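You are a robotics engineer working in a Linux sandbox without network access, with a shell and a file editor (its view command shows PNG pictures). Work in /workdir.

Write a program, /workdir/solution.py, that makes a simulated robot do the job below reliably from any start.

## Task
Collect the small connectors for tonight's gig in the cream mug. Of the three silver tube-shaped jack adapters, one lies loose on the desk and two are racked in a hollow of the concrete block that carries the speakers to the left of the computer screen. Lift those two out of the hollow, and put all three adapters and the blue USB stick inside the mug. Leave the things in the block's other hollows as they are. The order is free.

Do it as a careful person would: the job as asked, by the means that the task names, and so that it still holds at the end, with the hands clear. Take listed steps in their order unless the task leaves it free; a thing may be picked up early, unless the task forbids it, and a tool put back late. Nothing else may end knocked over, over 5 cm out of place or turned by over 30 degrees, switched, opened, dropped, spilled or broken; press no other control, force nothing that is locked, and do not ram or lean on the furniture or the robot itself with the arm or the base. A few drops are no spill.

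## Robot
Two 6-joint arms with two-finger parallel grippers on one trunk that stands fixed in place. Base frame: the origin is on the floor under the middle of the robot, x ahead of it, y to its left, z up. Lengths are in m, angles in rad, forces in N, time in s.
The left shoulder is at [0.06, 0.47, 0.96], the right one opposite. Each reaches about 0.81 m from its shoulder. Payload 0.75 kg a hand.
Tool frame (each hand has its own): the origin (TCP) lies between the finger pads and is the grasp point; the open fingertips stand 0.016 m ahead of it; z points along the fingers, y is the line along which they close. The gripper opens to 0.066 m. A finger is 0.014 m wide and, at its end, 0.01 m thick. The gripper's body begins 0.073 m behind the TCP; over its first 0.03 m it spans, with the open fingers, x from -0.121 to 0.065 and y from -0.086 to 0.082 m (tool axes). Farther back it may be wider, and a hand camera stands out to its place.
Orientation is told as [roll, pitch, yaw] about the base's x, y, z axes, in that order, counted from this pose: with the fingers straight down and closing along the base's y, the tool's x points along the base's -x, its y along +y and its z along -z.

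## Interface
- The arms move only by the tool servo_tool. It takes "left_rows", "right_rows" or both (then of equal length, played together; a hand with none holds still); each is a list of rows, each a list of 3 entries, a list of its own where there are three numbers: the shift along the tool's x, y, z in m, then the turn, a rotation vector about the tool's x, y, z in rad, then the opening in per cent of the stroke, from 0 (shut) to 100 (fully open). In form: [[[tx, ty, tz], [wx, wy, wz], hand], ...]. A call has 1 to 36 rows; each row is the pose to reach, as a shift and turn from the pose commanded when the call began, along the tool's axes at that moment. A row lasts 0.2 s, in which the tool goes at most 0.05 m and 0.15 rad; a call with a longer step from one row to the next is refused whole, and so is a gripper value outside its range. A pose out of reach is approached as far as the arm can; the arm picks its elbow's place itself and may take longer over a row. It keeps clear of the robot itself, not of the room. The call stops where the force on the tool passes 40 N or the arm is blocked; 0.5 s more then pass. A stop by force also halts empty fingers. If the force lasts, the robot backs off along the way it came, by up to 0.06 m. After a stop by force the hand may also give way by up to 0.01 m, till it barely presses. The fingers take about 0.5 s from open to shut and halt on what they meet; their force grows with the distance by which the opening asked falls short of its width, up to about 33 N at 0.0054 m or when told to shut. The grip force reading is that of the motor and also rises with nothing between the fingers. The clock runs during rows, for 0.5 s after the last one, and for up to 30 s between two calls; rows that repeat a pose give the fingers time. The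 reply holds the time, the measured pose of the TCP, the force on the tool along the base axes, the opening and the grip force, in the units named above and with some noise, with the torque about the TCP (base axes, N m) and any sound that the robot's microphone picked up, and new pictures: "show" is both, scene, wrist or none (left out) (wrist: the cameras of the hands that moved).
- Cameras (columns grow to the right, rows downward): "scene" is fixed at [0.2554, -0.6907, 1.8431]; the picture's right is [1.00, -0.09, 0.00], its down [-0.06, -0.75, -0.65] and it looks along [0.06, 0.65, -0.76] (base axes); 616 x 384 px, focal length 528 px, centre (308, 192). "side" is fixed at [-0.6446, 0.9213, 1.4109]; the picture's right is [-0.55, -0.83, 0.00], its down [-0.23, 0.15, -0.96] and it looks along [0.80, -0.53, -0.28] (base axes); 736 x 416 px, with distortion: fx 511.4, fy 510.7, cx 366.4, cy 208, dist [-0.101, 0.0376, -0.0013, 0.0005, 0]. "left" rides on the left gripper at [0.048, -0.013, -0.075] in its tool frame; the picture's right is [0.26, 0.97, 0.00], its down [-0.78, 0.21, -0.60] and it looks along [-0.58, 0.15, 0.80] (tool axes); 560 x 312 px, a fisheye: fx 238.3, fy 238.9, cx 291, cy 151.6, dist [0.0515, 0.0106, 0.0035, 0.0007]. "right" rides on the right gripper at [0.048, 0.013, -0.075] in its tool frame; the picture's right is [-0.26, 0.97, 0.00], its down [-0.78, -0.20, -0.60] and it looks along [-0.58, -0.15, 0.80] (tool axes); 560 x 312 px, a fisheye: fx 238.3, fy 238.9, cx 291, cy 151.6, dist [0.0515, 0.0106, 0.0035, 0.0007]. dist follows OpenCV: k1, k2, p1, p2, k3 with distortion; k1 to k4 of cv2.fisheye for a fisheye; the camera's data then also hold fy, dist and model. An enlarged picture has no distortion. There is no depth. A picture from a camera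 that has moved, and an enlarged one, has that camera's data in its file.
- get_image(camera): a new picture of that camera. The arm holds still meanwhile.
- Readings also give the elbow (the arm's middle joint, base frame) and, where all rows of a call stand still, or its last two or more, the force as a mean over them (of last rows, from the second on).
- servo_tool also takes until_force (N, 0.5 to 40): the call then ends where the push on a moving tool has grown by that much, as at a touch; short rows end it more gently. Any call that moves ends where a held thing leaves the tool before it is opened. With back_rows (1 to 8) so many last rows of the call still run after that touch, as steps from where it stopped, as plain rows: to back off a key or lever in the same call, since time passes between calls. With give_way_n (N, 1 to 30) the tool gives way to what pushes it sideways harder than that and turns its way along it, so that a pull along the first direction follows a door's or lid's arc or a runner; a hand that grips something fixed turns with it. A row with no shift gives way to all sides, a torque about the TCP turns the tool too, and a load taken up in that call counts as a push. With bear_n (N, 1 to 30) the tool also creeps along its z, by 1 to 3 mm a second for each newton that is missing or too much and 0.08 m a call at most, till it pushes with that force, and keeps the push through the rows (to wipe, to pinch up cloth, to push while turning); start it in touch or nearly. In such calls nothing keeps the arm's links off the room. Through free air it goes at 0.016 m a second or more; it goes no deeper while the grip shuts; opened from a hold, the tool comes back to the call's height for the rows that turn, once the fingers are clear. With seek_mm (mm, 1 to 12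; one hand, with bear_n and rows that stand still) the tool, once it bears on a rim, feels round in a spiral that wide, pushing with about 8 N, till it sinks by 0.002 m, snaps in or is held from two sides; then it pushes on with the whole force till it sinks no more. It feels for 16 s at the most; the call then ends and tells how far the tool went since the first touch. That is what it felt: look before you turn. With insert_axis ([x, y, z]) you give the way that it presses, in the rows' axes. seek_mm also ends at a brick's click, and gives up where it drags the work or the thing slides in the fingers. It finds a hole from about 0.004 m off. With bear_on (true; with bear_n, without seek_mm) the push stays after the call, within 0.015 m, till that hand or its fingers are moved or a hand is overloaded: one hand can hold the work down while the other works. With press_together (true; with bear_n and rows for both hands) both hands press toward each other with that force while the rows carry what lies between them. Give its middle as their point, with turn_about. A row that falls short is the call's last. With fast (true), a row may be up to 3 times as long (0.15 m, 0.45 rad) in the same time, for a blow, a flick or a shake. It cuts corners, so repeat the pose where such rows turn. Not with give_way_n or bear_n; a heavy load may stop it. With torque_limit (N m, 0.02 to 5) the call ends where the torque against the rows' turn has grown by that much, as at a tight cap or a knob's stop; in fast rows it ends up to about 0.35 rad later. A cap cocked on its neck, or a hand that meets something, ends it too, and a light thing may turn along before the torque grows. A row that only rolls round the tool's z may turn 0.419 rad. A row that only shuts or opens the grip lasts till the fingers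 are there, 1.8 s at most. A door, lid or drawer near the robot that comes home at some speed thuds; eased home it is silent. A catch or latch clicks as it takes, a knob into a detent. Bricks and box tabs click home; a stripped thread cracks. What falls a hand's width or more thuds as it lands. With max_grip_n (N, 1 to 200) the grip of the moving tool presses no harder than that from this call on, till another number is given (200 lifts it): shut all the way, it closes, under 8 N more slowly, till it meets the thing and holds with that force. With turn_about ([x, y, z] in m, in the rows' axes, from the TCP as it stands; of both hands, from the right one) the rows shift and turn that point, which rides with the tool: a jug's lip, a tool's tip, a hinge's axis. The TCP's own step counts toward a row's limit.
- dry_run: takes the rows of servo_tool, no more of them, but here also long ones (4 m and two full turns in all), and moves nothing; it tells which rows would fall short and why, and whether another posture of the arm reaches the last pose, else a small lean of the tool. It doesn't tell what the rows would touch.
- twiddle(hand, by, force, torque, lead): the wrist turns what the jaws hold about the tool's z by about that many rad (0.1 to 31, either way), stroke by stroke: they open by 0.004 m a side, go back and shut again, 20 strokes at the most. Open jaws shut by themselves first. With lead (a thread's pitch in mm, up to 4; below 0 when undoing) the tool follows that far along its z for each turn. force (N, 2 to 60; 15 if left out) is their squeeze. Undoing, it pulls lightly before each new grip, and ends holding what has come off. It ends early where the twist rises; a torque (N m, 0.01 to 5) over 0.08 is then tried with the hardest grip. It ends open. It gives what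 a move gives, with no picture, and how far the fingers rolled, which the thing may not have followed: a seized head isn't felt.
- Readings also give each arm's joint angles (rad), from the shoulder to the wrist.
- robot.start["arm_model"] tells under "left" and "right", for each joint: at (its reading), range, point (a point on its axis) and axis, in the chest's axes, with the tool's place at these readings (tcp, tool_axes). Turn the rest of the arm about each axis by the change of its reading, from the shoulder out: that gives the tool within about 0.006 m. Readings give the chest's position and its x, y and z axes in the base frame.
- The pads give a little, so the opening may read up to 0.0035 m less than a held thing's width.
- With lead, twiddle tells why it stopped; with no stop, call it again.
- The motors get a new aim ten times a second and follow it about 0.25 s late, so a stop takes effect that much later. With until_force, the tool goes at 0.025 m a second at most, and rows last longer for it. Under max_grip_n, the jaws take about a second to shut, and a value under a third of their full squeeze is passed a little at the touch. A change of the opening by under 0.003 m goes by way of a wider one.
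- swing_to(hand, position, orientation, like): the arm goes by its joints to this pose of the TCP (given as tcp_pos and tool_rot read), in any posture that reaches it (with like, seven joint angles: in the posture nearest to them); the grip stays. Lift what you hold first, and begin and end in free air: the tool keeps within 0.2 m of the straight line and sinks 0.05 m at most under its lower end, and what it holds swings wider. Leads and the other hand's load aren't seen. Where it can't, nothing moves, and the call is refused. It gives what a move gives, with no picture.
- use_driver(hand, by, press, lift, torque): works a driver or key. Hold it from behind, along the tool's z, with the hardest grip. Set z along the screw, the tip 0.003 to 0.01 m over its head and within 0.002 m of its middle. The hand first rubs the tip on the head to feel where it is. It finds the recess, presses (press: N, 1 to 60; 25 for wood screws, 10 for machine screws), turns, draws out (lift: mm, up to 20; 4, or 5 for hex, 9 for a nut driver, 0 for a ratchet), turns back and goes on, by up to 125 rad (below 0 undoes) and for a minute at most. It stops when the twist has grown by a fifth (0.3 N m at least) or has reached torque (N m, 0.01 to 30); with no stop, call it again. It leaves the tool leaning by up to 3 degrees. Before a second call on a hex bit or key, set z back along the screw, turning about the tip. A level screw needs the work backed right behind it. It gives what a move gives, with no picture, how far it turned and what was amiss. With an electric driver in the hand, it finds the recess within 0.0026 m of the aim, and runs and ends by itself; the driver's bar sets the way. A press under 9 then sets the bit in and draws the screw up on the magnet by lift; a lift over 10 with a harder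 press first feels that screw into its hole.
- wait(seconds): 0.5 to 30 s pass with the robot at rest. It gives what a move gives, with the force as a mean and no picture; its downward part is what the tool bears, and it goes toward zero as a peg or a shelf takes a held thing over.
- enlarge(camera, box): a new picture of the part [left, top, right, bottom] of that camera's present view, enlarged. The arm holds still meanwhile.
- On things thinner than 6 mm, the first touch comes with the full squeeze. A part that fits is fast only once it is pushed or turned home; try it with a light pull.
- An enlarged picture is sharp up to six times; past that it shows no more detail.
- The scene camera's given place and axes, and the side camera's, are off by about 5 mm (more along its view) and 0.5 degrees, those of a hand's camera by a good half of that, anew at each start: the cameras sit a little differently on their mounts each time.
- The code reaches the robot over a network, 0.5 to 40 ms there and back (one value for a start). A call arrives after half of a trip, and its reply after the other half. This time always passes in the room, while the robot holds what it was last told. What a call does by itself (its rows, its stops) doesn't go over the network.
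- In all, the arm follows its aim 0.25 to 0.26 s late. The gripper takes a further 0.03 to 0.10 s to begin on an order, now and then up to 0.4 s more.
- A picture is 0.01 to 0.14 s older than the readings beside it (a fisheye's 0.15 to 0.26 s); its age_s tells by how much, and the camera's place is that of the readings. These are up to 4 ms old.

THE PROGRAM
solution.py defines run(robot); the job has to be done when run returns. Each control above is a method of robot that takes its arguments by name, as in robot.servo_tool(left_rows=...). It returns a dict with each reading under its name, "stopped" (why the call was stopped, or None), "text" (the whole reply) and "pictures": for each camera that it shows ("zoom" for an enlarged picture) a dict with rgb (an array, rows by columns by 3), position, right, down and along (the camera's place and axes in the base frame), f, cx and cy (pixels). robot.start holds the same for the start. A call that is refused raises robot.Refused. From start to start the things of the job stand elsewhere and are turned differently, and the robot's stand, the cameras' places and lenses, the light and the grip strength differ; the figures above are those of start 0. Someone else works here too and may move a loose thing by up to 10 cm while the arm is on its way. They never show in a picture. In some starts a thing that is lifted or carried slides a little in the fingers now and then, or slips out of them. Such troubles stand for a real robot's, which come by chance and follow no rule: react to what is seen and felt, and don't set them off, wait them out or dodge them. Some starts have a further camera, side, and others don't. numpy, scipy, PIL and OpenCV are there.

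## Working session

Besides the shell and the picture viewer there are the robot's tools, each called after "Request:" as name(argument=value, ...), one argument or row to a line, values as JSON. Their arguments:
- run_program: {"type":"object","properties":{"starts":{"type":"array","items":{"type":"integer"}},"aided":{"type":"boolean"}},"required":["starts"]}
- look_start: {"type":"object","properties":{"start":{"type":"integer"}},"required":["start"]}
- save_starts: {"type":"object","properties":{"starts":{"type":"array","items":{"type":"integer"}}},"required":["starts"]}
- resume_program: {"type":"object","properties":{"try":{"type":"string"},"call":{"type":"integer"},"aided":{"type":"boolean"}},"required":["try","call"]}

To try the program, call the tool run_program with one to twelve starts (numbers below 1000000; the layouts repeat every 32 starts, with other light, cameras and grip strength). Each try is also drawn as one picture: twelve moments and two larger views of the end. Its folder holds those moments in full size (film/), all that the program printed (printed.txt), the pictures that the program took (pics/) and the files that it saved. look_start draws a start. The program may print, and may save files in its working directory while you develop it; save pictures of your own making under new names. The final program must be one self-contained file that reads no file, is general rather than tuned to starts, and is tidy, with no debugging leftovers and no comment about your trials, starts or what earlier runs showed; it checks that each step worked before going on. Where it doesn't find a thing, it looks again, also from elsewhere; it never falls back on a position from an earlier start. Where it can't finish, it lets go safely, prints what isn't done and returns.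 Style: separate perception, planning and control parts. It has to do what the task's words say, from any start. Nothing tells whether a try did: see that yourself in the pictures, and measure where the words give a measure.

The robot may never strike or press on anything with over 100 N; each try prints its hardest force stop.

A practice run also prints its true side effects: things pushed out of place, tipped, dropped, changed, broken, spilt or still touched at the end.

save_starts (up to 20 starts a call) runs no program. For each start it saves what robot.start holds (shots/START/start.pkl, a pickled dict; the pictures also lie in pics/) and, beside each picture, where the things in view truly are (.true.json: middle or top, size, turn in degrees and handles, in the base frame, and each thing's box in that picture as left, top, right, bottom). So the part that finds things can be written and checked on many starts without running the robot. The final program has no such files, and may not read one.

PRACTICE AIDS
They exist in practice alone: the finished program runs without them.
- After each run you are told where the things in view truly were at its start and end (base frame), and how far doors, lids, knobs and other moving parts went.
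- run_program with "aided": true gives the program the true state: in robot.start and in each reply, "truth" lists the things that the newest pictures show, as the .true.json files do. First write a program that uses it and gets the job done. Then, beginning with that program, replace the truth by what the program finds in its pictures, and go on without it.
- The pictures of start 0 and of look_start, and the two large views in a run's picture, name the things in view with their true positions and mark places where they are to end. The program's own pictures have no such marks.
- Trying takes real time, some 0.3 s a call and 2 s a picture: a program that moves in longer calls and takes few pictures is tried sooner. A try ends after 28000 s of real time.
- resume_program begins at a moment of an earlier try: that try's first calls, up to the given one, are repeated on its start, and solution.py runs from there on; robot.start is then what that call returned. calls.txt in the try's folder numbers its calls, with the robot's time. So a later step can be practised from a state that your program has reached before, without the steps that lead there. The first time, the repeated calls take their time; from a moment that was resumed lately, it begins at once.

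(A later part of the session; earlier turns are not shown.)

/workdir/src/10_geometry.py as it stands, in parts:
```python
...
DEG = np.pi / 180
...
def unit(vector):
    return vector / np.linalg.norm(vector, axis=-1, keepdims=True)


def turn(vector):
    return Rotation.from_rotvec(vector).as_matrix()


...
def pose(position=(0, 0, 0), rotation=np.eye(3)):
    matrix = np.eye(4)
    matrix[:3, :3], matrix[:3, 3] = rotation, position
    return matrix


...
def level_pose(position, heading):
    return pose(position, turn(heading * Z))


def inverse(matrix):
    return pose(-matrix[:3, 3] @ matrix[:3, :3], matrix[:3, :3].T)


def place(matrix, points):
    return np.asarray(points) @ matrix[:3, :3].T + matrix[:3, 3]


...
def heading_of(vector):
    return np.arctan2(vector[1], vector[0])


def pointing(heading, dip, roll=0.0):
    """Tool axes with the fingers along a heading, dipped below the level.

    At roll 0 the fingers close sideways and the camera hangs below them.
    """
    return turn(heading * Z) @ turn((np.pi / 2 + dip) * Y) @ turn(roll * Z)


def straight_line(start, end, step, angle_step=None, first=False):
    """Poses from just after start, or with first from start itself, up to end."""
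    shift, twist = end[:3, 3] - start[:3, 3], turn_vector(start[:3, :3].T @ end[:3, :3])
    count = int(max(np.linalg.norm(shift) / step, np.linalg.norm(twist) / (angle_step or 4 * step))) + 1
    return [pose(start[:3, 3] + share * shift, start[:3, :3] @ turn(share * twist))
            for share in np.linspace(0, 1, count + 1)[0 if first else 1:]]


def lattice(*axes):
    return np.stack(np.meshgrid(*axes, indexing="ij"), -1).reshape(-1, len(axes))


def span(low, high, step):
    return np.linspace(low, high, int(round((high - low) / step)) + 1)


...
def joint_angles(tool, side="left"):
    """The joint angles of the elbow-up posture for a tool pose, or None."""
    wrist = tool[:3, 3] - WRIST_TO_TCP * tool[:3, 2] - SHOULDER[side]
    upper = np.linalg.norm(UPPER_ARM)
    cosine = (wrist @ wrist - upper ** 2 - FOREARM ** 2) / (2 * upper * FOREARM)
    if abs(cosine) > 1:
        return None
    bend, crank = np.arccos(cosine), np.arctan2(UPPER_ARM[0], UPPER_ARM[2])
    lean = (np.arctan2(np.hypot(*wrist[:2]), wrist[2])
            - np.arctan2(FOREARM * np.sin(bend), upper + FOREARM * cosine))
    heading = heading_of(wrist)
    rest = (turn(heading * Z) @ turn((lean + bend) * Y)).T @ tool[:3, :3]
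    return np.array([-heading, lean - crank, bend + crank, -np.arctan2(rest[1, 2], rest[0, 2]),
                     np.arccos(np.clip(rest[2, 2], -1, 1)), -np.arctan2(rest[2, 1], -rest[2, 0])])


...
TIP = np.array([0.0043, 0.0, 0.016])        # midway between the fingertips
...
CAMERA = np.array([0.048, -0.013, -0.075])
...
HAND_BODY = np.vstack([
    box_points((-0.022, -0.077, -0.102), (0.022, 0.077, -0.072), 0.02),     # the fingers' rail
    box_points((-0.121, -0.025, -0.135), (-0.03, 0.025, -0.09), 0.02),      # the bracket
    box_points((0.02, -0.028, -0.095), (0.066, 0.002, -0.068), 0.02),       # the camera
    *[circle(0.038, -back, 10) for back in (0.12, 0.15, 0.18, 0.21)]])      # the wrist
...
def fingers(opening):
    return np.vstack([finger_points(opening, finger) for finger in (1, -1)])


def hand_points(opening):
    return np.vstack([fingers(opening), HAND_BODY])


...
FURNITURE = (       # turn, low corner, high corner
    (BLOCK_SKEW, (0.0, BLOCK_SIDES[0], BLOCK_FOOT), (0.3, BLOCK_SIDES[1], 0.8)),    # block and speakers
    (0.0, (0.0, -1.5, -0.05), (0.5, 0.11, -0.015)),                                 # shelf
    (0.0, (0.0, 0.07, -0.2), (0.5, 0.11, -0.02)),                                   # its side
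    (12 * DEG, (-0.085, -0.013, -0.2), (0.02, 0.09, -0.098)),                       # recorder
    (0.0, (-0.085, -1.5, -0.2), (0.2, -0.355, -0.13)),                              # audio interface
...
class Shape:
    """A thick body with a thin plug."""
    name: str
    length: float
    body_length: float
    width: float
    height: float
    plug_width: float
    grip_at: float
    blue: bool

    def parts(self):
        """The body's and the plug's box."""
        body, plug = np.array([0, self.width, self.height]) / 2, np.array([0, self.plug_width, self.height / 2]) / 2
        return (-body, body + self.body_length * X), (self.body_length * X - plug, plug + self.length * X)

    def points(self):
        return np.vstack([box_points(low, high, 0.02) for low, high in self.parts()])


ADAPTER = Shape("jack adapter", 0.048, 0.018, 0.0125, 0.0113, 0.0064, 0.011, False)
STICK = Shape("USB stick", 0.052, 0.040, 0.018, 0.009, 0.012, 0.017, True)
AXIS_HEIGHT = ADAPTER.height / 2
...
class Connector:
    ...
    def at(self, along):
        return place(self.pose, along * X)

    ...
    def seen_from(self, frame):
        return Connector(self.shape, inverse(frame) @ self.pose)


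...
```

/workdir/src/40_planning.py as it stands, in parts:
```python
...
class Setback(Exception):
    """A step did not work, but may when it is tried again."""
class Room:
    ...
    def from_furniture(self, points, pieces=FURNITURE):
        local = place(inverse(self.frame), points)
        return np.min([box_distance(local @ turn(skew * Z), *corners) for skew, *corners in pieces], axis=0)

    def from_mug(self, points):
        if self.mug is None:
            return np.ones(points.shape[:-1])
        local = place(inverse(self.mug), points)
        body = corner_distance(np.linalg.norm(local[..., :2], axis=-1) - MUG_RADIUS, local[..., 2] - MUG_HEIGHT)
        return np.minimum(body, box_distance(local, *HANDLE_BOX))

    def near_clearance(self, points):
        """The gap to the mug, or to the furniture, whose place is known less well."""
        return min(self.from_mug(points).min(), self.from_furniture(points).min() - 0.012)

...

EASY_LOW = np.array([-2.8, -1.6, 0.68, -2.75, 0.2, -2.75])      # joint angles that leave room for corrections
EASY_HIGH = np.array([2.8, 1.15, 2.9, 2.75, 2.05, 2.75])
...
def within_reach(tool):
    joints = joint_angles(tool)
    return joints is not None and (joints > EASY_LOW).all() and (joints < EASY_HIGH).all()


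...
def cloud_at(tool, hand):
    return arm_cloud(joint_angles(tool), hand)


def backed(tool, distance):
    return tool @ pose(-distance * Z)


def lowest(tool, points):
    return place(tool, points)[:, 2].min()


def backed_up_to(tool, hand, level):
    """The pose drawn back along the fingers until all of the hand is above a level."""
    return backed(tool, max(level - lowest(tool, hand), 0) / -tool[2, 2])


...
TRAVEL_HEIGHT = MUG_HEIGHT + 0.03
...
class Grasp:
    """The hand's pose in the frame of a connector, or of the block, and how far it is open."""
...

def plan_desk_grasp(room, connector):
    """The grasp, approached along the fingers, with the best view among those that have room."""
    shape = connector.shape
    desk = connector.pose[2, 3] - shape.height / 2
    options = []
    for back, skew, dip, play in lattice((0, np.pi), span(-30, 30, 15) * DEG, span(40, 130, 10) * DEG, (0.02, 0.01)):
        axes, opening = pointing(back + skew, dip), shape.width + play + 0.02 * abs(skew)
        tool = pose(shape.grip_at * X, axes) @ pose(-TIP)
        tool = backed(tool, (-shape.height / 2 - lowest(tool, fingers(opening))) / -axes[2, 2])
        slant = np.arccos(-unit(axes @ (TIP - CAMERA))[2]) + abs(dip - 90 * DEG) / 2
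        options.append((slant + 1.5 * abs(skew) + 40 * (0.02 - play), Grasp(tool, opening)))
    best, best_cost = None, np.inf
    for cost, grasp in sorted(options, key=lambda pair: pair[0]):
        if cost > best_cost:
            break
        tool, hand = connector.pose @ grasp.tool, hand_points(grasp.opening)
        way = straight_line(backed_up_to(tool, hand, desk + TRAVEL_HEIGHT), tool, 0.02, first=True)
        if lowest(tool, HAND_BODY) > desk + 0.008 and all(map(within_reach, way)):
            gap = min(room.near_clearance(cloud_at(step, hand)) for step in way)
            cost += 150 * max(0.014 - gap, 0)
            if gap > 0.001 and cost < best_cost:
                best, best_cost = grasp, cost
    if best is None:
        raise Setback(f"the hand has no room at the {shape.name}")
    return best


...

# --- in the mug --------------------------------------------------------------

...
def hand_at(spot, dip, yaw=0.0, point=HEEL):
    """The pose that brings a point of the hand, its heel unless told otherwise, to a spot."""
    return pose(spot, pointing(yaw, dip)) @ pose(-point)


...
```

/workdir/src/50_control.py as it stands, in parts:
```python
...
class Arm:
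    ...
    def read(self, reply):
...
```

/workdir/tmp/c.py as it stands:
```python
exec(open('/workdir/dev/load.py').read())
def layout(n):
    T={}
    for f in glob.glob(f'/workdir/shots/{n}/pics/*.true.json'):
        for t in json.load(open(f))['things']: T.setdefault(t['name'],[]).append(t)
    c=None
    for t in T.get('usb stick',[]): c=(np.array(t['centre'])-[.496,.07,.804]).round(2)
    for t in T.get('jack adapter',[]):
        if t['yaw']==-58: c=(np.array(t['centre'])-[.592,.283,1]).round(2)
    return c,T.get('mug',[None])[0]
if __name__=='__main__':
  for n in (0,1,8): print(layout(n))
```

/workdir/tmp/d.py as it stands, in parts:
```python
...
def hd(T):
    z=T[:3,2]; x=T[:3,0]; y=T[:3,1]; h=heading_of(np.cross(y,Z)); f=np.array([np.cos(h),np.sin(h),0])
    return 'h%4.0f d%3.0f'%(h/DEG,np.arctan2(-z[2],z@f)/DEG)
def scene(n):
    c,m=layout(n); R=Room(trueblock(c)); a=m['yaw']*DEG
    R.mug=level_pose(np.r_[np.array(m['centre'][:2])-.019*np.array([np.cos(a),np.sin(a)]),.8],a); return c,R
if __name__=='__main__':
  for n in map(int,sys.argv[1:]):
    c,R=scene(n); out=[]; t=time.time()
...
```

```bash
cd /workdir; sed -i 's/EASY_LOW = np.array(\[-2.8, -1.6, 0.68,/EASY_LOW = np.array([-2.8, -1.6, 0.62,/' src/40_planning.py; cat > tmp/e.py <<'E'
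exec(open('/workdir/tmp/d.py').read().split("if __name__=='__main__':\n  for")[0])
for n in map(int,sys.argv[1:]):
    c,R=scene(n)
    for sh,p,G in ((STICK,[.496-.026,.07,.8045],(.008,.02,.032,.046)),):
      for g in G:
        k=Connector(sh,pose(c+p)); res=[]; w=sh.width if g<sh.body_length else sh.plug_width
        for back,skew,dip,lean in lattice((0,180),span(-45,45,15),span(40,140,10),(-18,-12,-6,0)):
            axes=turn(lean*DEG*X)@pointing((back+skew)*DEG,dip*DEG); op=w/np.cos(skew*DEG)+.012*abs(np.tan(skew*DEG))+.012; op=round(op,3)
            tool=pose(g*X,axes)@pose(-TIP); tool=backed(tool,(-sh.height/2-lowest(tool,fingers(op)))/-axes[2,2]); T=k.pose@tool
            if lowest(T,HAND_BODY)<.808 or not within_reach(T): continue
            hand=hand_points(op); way=straight_line(backed_up_to(T,hand,.925),T,.03,first=True)
            if not all(map(within_reach,way)): continue
            res.append((min(R.near_clearance(cloud_at(s,hand)) for s in way)*1e3,back,skew,dip,lean))
        res=np.array(res); out=[]
        for S,Ln in ((0,0),(30,0),(45,0),(0,12),(15,12),(30,12),(45,12),(15,18)):
            r=res[(abs(res[:,2])<=S)&(abs(res[:,4])<=Ln)]; out.append('%d/%d:%3.0f'%(S,Ln,r[:,0].max() if len(r) else -99))
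        r=res[(abs(res[:,2])<=30)&(abs(res[:,4])<=12)]
        print(n,g,*out,r[r[:,0].argmax()].round())
E
python3 tmp/e.py 1 4 9 17 20
```

```text
1 0.008 0/0:-27 30/0:  1 45/0:  1 0/12:-14 15/12: -1 30/12:  2 45/12:  2 15/18:  1 [  2.   0. -30.  70.  -6.]
1 0.02 0/0:-19 30/0: -3 45/0: -3 0/12: -5 15/12: -2 30/12: -2 45/12:  1 15/18:  1 [ -2. 180. -15. 120. -12.]
1 0.032 0/0:-26 30/0:  1 45/0:  1 0/12:-10 15/12:  3 30/12:  3 45/12:  3 15/18:  6 [  3.   0. -30.  60.  -6.]
1 0.046 0/0:-20 30/0: -3 45/0:  5 0/12: -5 15/12:  3 30/12:  3 45/12:  5 15/18:  3 [  3.   0. -15.  50. -12.]
4 0.008 0/0:-16 30/0:-12 45/0:-10 0/12:  3 15/12:  3 30/12:  4 45/12:  4 15/18: 19 [  4. 180.  30. 100. -12.]
4 0.02 0/0:-13 30/0:-10 45/0:-10 0/12:  2 15/12:  2 30/12:  2 45/12:  2 15/18: 16 [  2. 180.   0. 100. -12.]
4 0.032 0/0:-13 30/0: -7 45/0: -5 0/12:  1 15/12:  1 30/12:  1 45/12:  1 15/18:  5 [  1. 180.   0. 100. -12.]
4 0.046 0/0:-14 30/0: -8 45/0: -5 0/12: -2 15/12: -2 30/12: -2 45/12: -2 15/18:  1 [ -2. 180.   0. 100. -12.]
9 0.008 0/0: -5 30/0: -5 45/0:  0 0/12:  5 15/12:  7 30/12:  7 45/12: 18 15/18: 16 [  7. 180.  15. 100. -12.]
9 0.02 0/0: -5 30/0: -5 45/0: 10 0/12: 13 15/12: 13 30/12: 13 45/12: 13 15/18: 19 [ 13. 180.   0. 100. -12.]
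9 0.032 0/0:  5 30/0:  5 45/0: 12 0/12: 24 15/12: 24 30/12: 24 45/12: 24 15/18: 27 [ 24. 180.   0. 100. -12.]
9 0.046 0/0: -2 30/0:  2 45/0: 15 0/12: 20 15/12: 20 30/12: 20 45/12: 20 15/18: 25 [ 20. 180.   0. 110. -12.]
17 0.008 0/0: -7 30/0: -7 45/0: -5 0/12: -4 15/12: -3 30/12:  0 45/12:  2 15/18: 15 [  0. 180.  30. 100. -12.]
17 0.02 0/0: -7 30/0: -5 45/0: -3 0/12: -6 15/12: -0 30/12:  0 45/12:  4 15/18: 16 [  0. 180.  30. 100. -12.]
17 0.032 0/0: -7 30/0: -1 45/0: -1 0/12: -4 15/12:  6 30/12:  6 45/12:  6 15/18:  6 [  6. 180. -15. 110. -12.]
17 0.046 0/0: -8 30/0: -3 45/0: -3 0/12: -6 15/12:  9 30/12:  9 45/12:  9 15/18:  9 [  9. 180. -15. 110. -12.]
20 0.008 0/0: -3 30/0:  4 45/0: 16 0/12: 19 15/12: 19 30/12: 19 45/12: 24 15/18: 24 [ 19. 180.   0. 100. -12.]
20 0.02 0/0: -1 30/0:  6 45/0: 18 0/12: 16 15/12: 16 30/12: 17 45/12: 24 15/18: 22 [ 17. 180. -30. 120. -12.]
20 0.032 0/0: -0 30/0:  9 45/0: 25 0/12: 22 15/12: 22 30/12: 22 45/12: 28 15/18: 22 [ 22. 180.   0. 110. -12.]
20 0.046 0/0:  1 30/0: 12 45/0: 25 0/12: 26 15/12: 26 30/12: 26 45/12: 26 15/18: 27 [ 26. 180.   0. 110. -12.]
```

```bash
cd /workdir; cat > tmp/e.py <<'E'
exec(open('/workdir/tmp/d.py').read().split("if __name__=='__main__':\n  for")[0])
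for n in map(int,sys.argv[1:]):
    c,R=scene(n); sh=STICK; k=Connector(sh,pose(c+[.496-.026,.07,.8045])); res=[]
    for g,back,skew,dip,lean in lattice((.012,.028),(0,180),span(-60,60,15),span(40,135,5),(-24,-18,-12,-6,0)):
            w=sh.width; axes=turn(skew*DEG*Z)@turn(lean*DEG*X)@pointing(back*DEG,dip*DEG); op=w/np.cos(skew*DEG)+.012*abs(np.tan(skew*DEG))+.010; op=min(round(op,3),.066)
            tool=pose(g*X,axes)@pose(-TIP); tool=backed(tool,(-sh.height/2-lowest(tool,fingers(op)))/-axes[2,2]); T=k.pose@tool
            if lowest(T,HAND_BODY)<.808 or not within_reach(T): continue
            hand=hand_points(op); g0=R.near_clearance(cloud_at(T,hand))
            if g0<0: continue
            way=straight_line(backed_up_to(T,hand,.915),T,.03,first=True)
            if not all(map(within_reach,way)): continue
            C=np.array([cloud_at(s,hand) for s in way])
            res.append((R.near_clearance(C)*1e3,back,skew,dip,lean,g*1e3,R.from_mug(C).min()*1e3,R.from_furniture(C).min()*1e3,g0*1e3))
    res=np.array(res)
    for Ln in (0,6,12,18,24):
        out=[]
        for S in (0,15,30,45,60):
            r=res[(abs(res[:,2])<=S)&(abs(res[:,4])<=Ln)]; out.append('%3.0f/%3.0f'%(r[:,0].max(),r[:,8].max()) if len(r) else '   -   ')
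        r=res[(abs(res[:,2])<=45)&(abs(res[:,4])<=Ln)]
        print(n,'lean',Ln,*out,r[r[:,0].argmax()].round() if len(r) else '')
E
python3 tmp/e.py 1 4 17
```

```text
1 lean 0    -       -      0/  1   1/  1  11/ 11 [  1.   0. -45.  65.   0.  28.   1.  13.   1.]
1 lean 6    -       -      3/  3   3/  3  19/ 19 [  3.   0. -30.  65.  -6.  12.   3.  16.   3.]
1 lean 12    -      1/  1   3/  3   3/ 10  19/ 19 [  3.   0. -30.  65.  -6.  12.   3.  16.   3.]
1 lean 18    -      5/  5   5/  5  10/ 10  25/ 25 [ 10.   0.  45.  85. -18.  12.  10.  28.  10.]
1 lean 24   8/  8   8/  8   8/  8  19/ 25  25/ 27 [ 19. 180.  45.  75. -24.  12.  20.  31.  20.]
4 lean 0    -       -       -       -       -    
4 lean 6   1/  1   4/  4   4/  4   4/  4   6/  9 [  4. 180. -15. 100.  -6.  28.   4.  33.   4.]
4 lean 12  10/ 10  14/ 14  19/ 19  19/ 19  19/ 19 [ 19. 180.  45.  80. -12.  12.  19.  33.  19.]
4 lean 18  19/ 19  20/ 20  22/ 24  22/ 24  22/ 24 [ 22. 180.  45.  75. -18.  12.  22.  35.  22.]
4 lean 24  19/ 21  20/ 21  22/ 27  22/ 27  22/ 27 [ 22. 180.  45.  75. -18.  12.  22.  35.  22.]
17 lean 0    -       -       -       -      2/  7 
17 lean 6    -      1/  2   4/  4   4/  4   9/ 14 [ 4.  0. 30. 65. -6. 28.  5. 16.  4.]
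17 lean 12   3/  3   7/  7  17/ 17  21/ 23  21/ 23 [ 21. 180.  45.  80. -12.  12.  25.  33.  23.]
17 lean 18  14/ 17  16/ 19  21/ 24  23/ 24  24/ 24 [ 23. 180.  45.  75. -18.  12.  30.  35.  23.]
17 lean 24  14/ 21  16/ 21  22/ 27  23/ 27  24/ 27 [ 23. 180.  45.  75. -18.  12.  30.  35.  23.]
```

```bash
cd /workdir; python3 - <<'E'
s=open('src/40_planning.py').read()
i=s.index('def plan_desk_grasp'); j=s.index('# --- in the mug')
s=s[:i]+'''def plan_desk_grasp(room, connector):
    """A grasp that is approached along the fingers, as square and as well seen as the room allows.

    A skewed grasp turns the connector as the fingers close; in a leaning one a finger stands higher.
    """
    shape = connector.shape
    desk = connector.pose[2, 3] - shape.height / 2
    options = lattice((0, np.pi), span(-45, 45, 15) * DEG, span(40, 130, 5) * DEG, span(-18, 18, 6) * DEG,
                      shape.grips, (0.018, 0.01))
    back, skew, dip, lean, grip, play = options.T
    axes = Rotation.from_euler("ZXZY", np.column_stack([skew, lean, back, dip])[:, :3], degrees=False).as_matrix()
    return None


'''+s[j:]
body='''    axes = turn(np.outer(skew, Z)) @ turn(np.outer(lean, X)) @ turn(np.outer(back, Z)) @ turn(np.outer(np.pi / 2 + dip, Y))
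    openings = np.round(shape.width / np.cos(skew) + 0.012 * np.abs(np.tan(skew)) + play, 3)
    costs = (0.5 * np.arccos(-(axes @ unit(TIP - CAMERA))[:, 2]) + 0.3 * np.arccos(-axes[:, 2, 2])
             + 1.5 * np.abs(skew) + 3 * skew ** 2 + (shape.width * lean / 0.003) ** 2
             + 30 * np.abs(grip - shape.grips[0]) + 40 * (play.max() - play))
    best, best_cost = None, np.inf
    for option in np.argsort(costs):
        if costs[option] > best_cost:
            break
        hand = hand_points(openings[option])
        tool = connector.pose @ pose(grip[option] * X, axes[option]) @ pose(-TIP)
        tool = backed(tool, (desk - lowest(tool, fingers(openings[option]))) / -tool[2, 2])
        if lowest(tool, HAND_BODY) < desk + 0.008:
            continue
        gap = np.inf
        for step in straight_line(tool, backed_up_to(tool, hand, desk + TRAVEL_HEIGHT), 0.025, first=True):
            gap = min(gap, room.near_clearance(cloud_at(step, hand)) if within_reach(step) else -1)
            cost = costs[option] + (max(0.016 - gap, 0) / 0.007) ** 2
            if gap < 0 or cost > best_cost:
                break
        else:
            best, best_cost = Grasp(inverse(connector.pose) @ tool, openings[option]), cost
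    if best is None:
        raise Setback(f"the hand has no room at the {shape.name}")
    return best


def as_held(connector, hand):
    """A lying connector in the tool frame, once the fingers have centred and squared it."""
    along = unit(np.cross(hand[:3, 1], Z))
    along *= np.sign(along @ connector.pose[:3, 0])
    tip = place(hand, TIP)
    grip = tip + hand[:3, 2] * (connector.pose[2, 3] - tip[2]) / hand[2, 2] * (hand[2, 2] < -0.6)
    start = grip - along * ((grip - connector.at(0)) @ connector.pose[:3, 0])
    lying = level_pose(np.r_[start[:2], connector.pose[2, 3]], heading_of(along))
    return Connector(connector.shape, lying).seen_from(hand)
'''
a=s.index('    axes = Rotation.from_euler("ZXZY"'); b=s.index('    return None\n',a)+len('    return None\n')
s=s[:a]+body+s[b:]
s=s.replace('''    tip = place(hand, TIP)
    grip = tip + hand[:3, 2] * (connector.pose[2, 3] - tip[2]) / hand[2, 2] * (hand[2, 2] < -0.6)
''','''    grip = place(hand, TIP)
''')
open('src/40_planning.py','w').write(s)
s=open('src/10_geometry.py').read()
s=s.replace("    grip_at: float\n","    grips: tuple        # where along it the fingers may take it, best first\n")
s=s.replace("0.0064, 0.011, False","0.0064, (0.01,), False").replace("0.012, 0.017, True","0.012, (0.021, 0.012, 0.029), True")
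open('src/10_geometry.py','w').write(s)
E
sed -i "s/return 'h%4.0f d%3.0f'%(h\/DEG,np.arctan2(-z\[2\],z@f)\/DEG)/return 'h%4.0f d%3.0f l%3.0f'%(h\/DEG,np.arctan2(-z[2],z@f)\/DEG,np.arcsin(y[2])\/DEG)/" tmp/d.py
python3 tmp/d.py 0 1 2 4 6 8 9 10 13 16 17 20 22 25 26 29 | cut -c1-260
cat > tmp/e.py <<'E'
exec(open('/workdir/tmp/d.py').read().split("if __name__=='__main__':\n  for")[0])
for n in (16,0,20,1,8):
  c,R=scene(n)
  for d in (-19,-11):
    T=R.block@hand_at((.0025,0,.001),d*DEG); C=cloud_at(T,hand_points(.02)); print(n,d,joint_angles(T),R.from_mug(C).min().round(3),R.from_furniture(C,FURNITURE[1:]).min().round(3))
E
python3 tmp/e.py
```

```text
0 h 180 d110 l  0 o30 gap 63 > h -74 d 60 l  0 z62 n17 x 71| h 180 d110 l  0 o36 gap 29 > h -89 d 70 l  0 z71 n15 x 80| h   2 d 24 l  0 > h  91 d110 l  0 z59 h   0 d-19 l  0 v h -48 d 90 l  0 2s
1 h  -0 d 95 l-12 o30 gap 13 > h  89 d100 l  0 z65 n13 x 67| h -30 d 65 l  6 o46 gap  3 > h -31 d 80 l  0 z69 n 9 x 64| h   2 d 24 l  0 > h 104 d110 l  0 z59 h   0 d-19 l  0 v h -41 d 80 l  0 11s
2 h  -0 d 85 l -6 o30 gap 14 > h  26 d100 l  0 z64 n18 x 60| h 180 d 90 l  6 o36 gap 15 > h-139 d 70 l  0 z67 n11 x 64| h   2 d 24 l  0 > h 101 d110 l  0 z59 h   0 d-19 l  0 v h -41 d 90 l  0 4s
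4 h 180 d105 l 12 o22 gap 11 > h -79 d 70 l  0 z58 n22 x 81| h 180 d 95 l 12 o36 gap 10 > h -94 d 70 l  0 z73 n11 x102| h   2 d 24 l  0 > h 101 d110 l  0 z59 h   0 d-19 l  0 v h -44 d 80 l  0 9s
6 h 180 d110 l  0 o30 gap 33 > h -64 d 50 l  0 z68 n17 x 71| h 165 d115 l  0 o40 gap 18 > h -64 d 50 l  0 z77 n14 x100| h   2 d 24 l  0 > h -49 d 60 l  0 z74 h   0 d-19 l  0 v h -41 d 80 l  0 2s
8 h 180 d 75 l  6 o30 gap 14 > h-177 d 70 l  0 z65 n 7 x 48| h  15 d 60 l  0 o40 gap 14 > h  18 d 90 l  0 z66 n11 x 45| h   2 d 24 l  0 > h  48 d 80 l  0 z56 h   0 d-19 l  0 v h -51 d 80 l  0 5s
9 h 180 d120 l  0 o30 gap 15 > h -59 d 60 l  0 z60 n20 x 45| h 180 d100 l  6 o36 gap 12 > h -89 d 70 l  0 z74 n11 x104| h   2 d 24 l  0 > h 106 d120 l  0 z62 h   0 d-19 l  0 v h -37 d 80 l  0 3s
10 h  15 d 95 l  0 o34 gap 13 > h  69 d100 l  0 z68 n11 x 73| h 165 d105 l  6 o40 gap 18 > h -96 d 80 l  0 z66 n16 x 74| h   2 d 24 l  0 > h  99 d110 l  0 z59 h   0 d-19 l  0 v h -44 d 80 l  0 5s
13 h 180 d110 l  0 o30 gap 40 > h -65 d 60 l  0 z62 n20 x 71| h 180 d 95 l 12 o36 gap 16 > h 175 d120 l  0 z82 n11 x114| h   2 d 24 l  0 > h 100 d120 l  0 z62 h   0 d-19 l  0 v h -44 d 80 l  0 5s
16 h  -0 d 95 l-12 o30 gap 12 > h -25 d100 l  0 z65 n10 x 85| h-165 d 90 l -6 o40 gap 10 > h-160 d 80 l  0 z70 n11 x 91| h   2 d 24 l  0 > h 140 d110 l  0 z59 the hand has no room below the hollow v h  -7 d 90 l  0 10s
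17 h  -0 d 90 l-12 o30 gap 16 > h  39 d100 l  0 z64 n15 x 48| h-150 d 85 l 12 o46 gap 17 > h-141 d 70 l  0 z65 n 9 x 51| h   2 d 24 l  0 > h  84 d110 l  0 z59 h   0 d-19 l  0 v h -44 d 80 l  0 11s
20 h 180 d110 l  0 o30 gap 19 > h -54 d 60 l  0 z62 n21 x 71| h 180 d110 l  6 o36 gap 12 > h 171 d120 l  0 z83 n 9 x102| h   2 d 24 l  0 > h  -9 d 60 l  0 z74 h   0 d-19 l  0 v h -31 d 80 l  0 4s
22 h 180 d110 l  0 o30 gap 42 > h -61 d 60 l  0 z62 n17 x 71| h 180 d105 l  0 o36 gap 15 > h -76 d 70 l  0 z72 n12 x 92| h   2 d 24 l  0 > h 104 d120 l  0 z62 h   0 d-19 l  0 v h -37 d 80 l  0 3s
25 h 180 d110 l  0 o30 gap 53 > h -82 d 40 l  0 z82 n17 x 67| h 180 d120 l  0 o36 gap 30 > h -82 d 40 l  0 z89 n14 x 80| h   2 d 24 l  0 > h -22 d 50 l  0 z84 h   0 d-19 l  0 v h -41 d 80 l  0 2s
26 h 180 d105 l  6 o30 gap 17 > h -84 d 70 l  0 z59 n19 x 82| h 180 d 90 l  6 o36 gap 13 > h -99 d 80 l  0 z70 n12 x103| h   2 d 24 l  0 > h  81 d110 l  0 z59 h   0 d-19 l  0 v h -48 d 90 l  0 3s
29 h 180 d110 l  0 o30 gap 13 > h -84 d 70 l  0 z59 n18 x 57| h 180 d100 l  6 o36 gap 14 > h -84 d 80 l  0 z68 n13 x 57| h   2 d 24 l  0 > h  96 d110 l  0 z59 h   0 d-19 l  0 v h -44 d 80 l  0 3s
16 -19 [-0.0829  0.6855  1.7131 -2.7322  1.2154  2.8528] 0.051 0.007
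16 -11 [-0.077   0.6026  1.7454 -2.6682  1.0386  2.8042] 0.063 0.01
0 -19 [ 0.7488  0.7353  1.6059 -2.0365  1.5755  2.3964] 0.134 0.007
0 -11 [ 0.7623  0.6644  1.6204 -1.9266  1.4623  2.3354] 0.141 0.01
20 -19 [ 0.413   0.9337  1.1878 -2.2381  1.2351  2.355 ] 0.094 0.007
20 -11 [ 0.4227  0.8627  1.2198 -2.1067  1.1253  2.2725] 0.104 0.01
1 -19 [ 0.622   0.9543  1.145  -2.0977  1.371   2.2317] 0.051 0.007
1 -11 [ 0.6329  0.8873  1.1701 -1.9651  1.2791  2.16  ] 0.06 0.01
8 -19 [ 0.8227  0.8253  1.4149 -1.9887  1.5826  2.2813] 0.038 0.007
8 -11 [ 0.8355  0.7595  1.4283 -1.8706  1.4856  2.2245] 0.048 0.01
```

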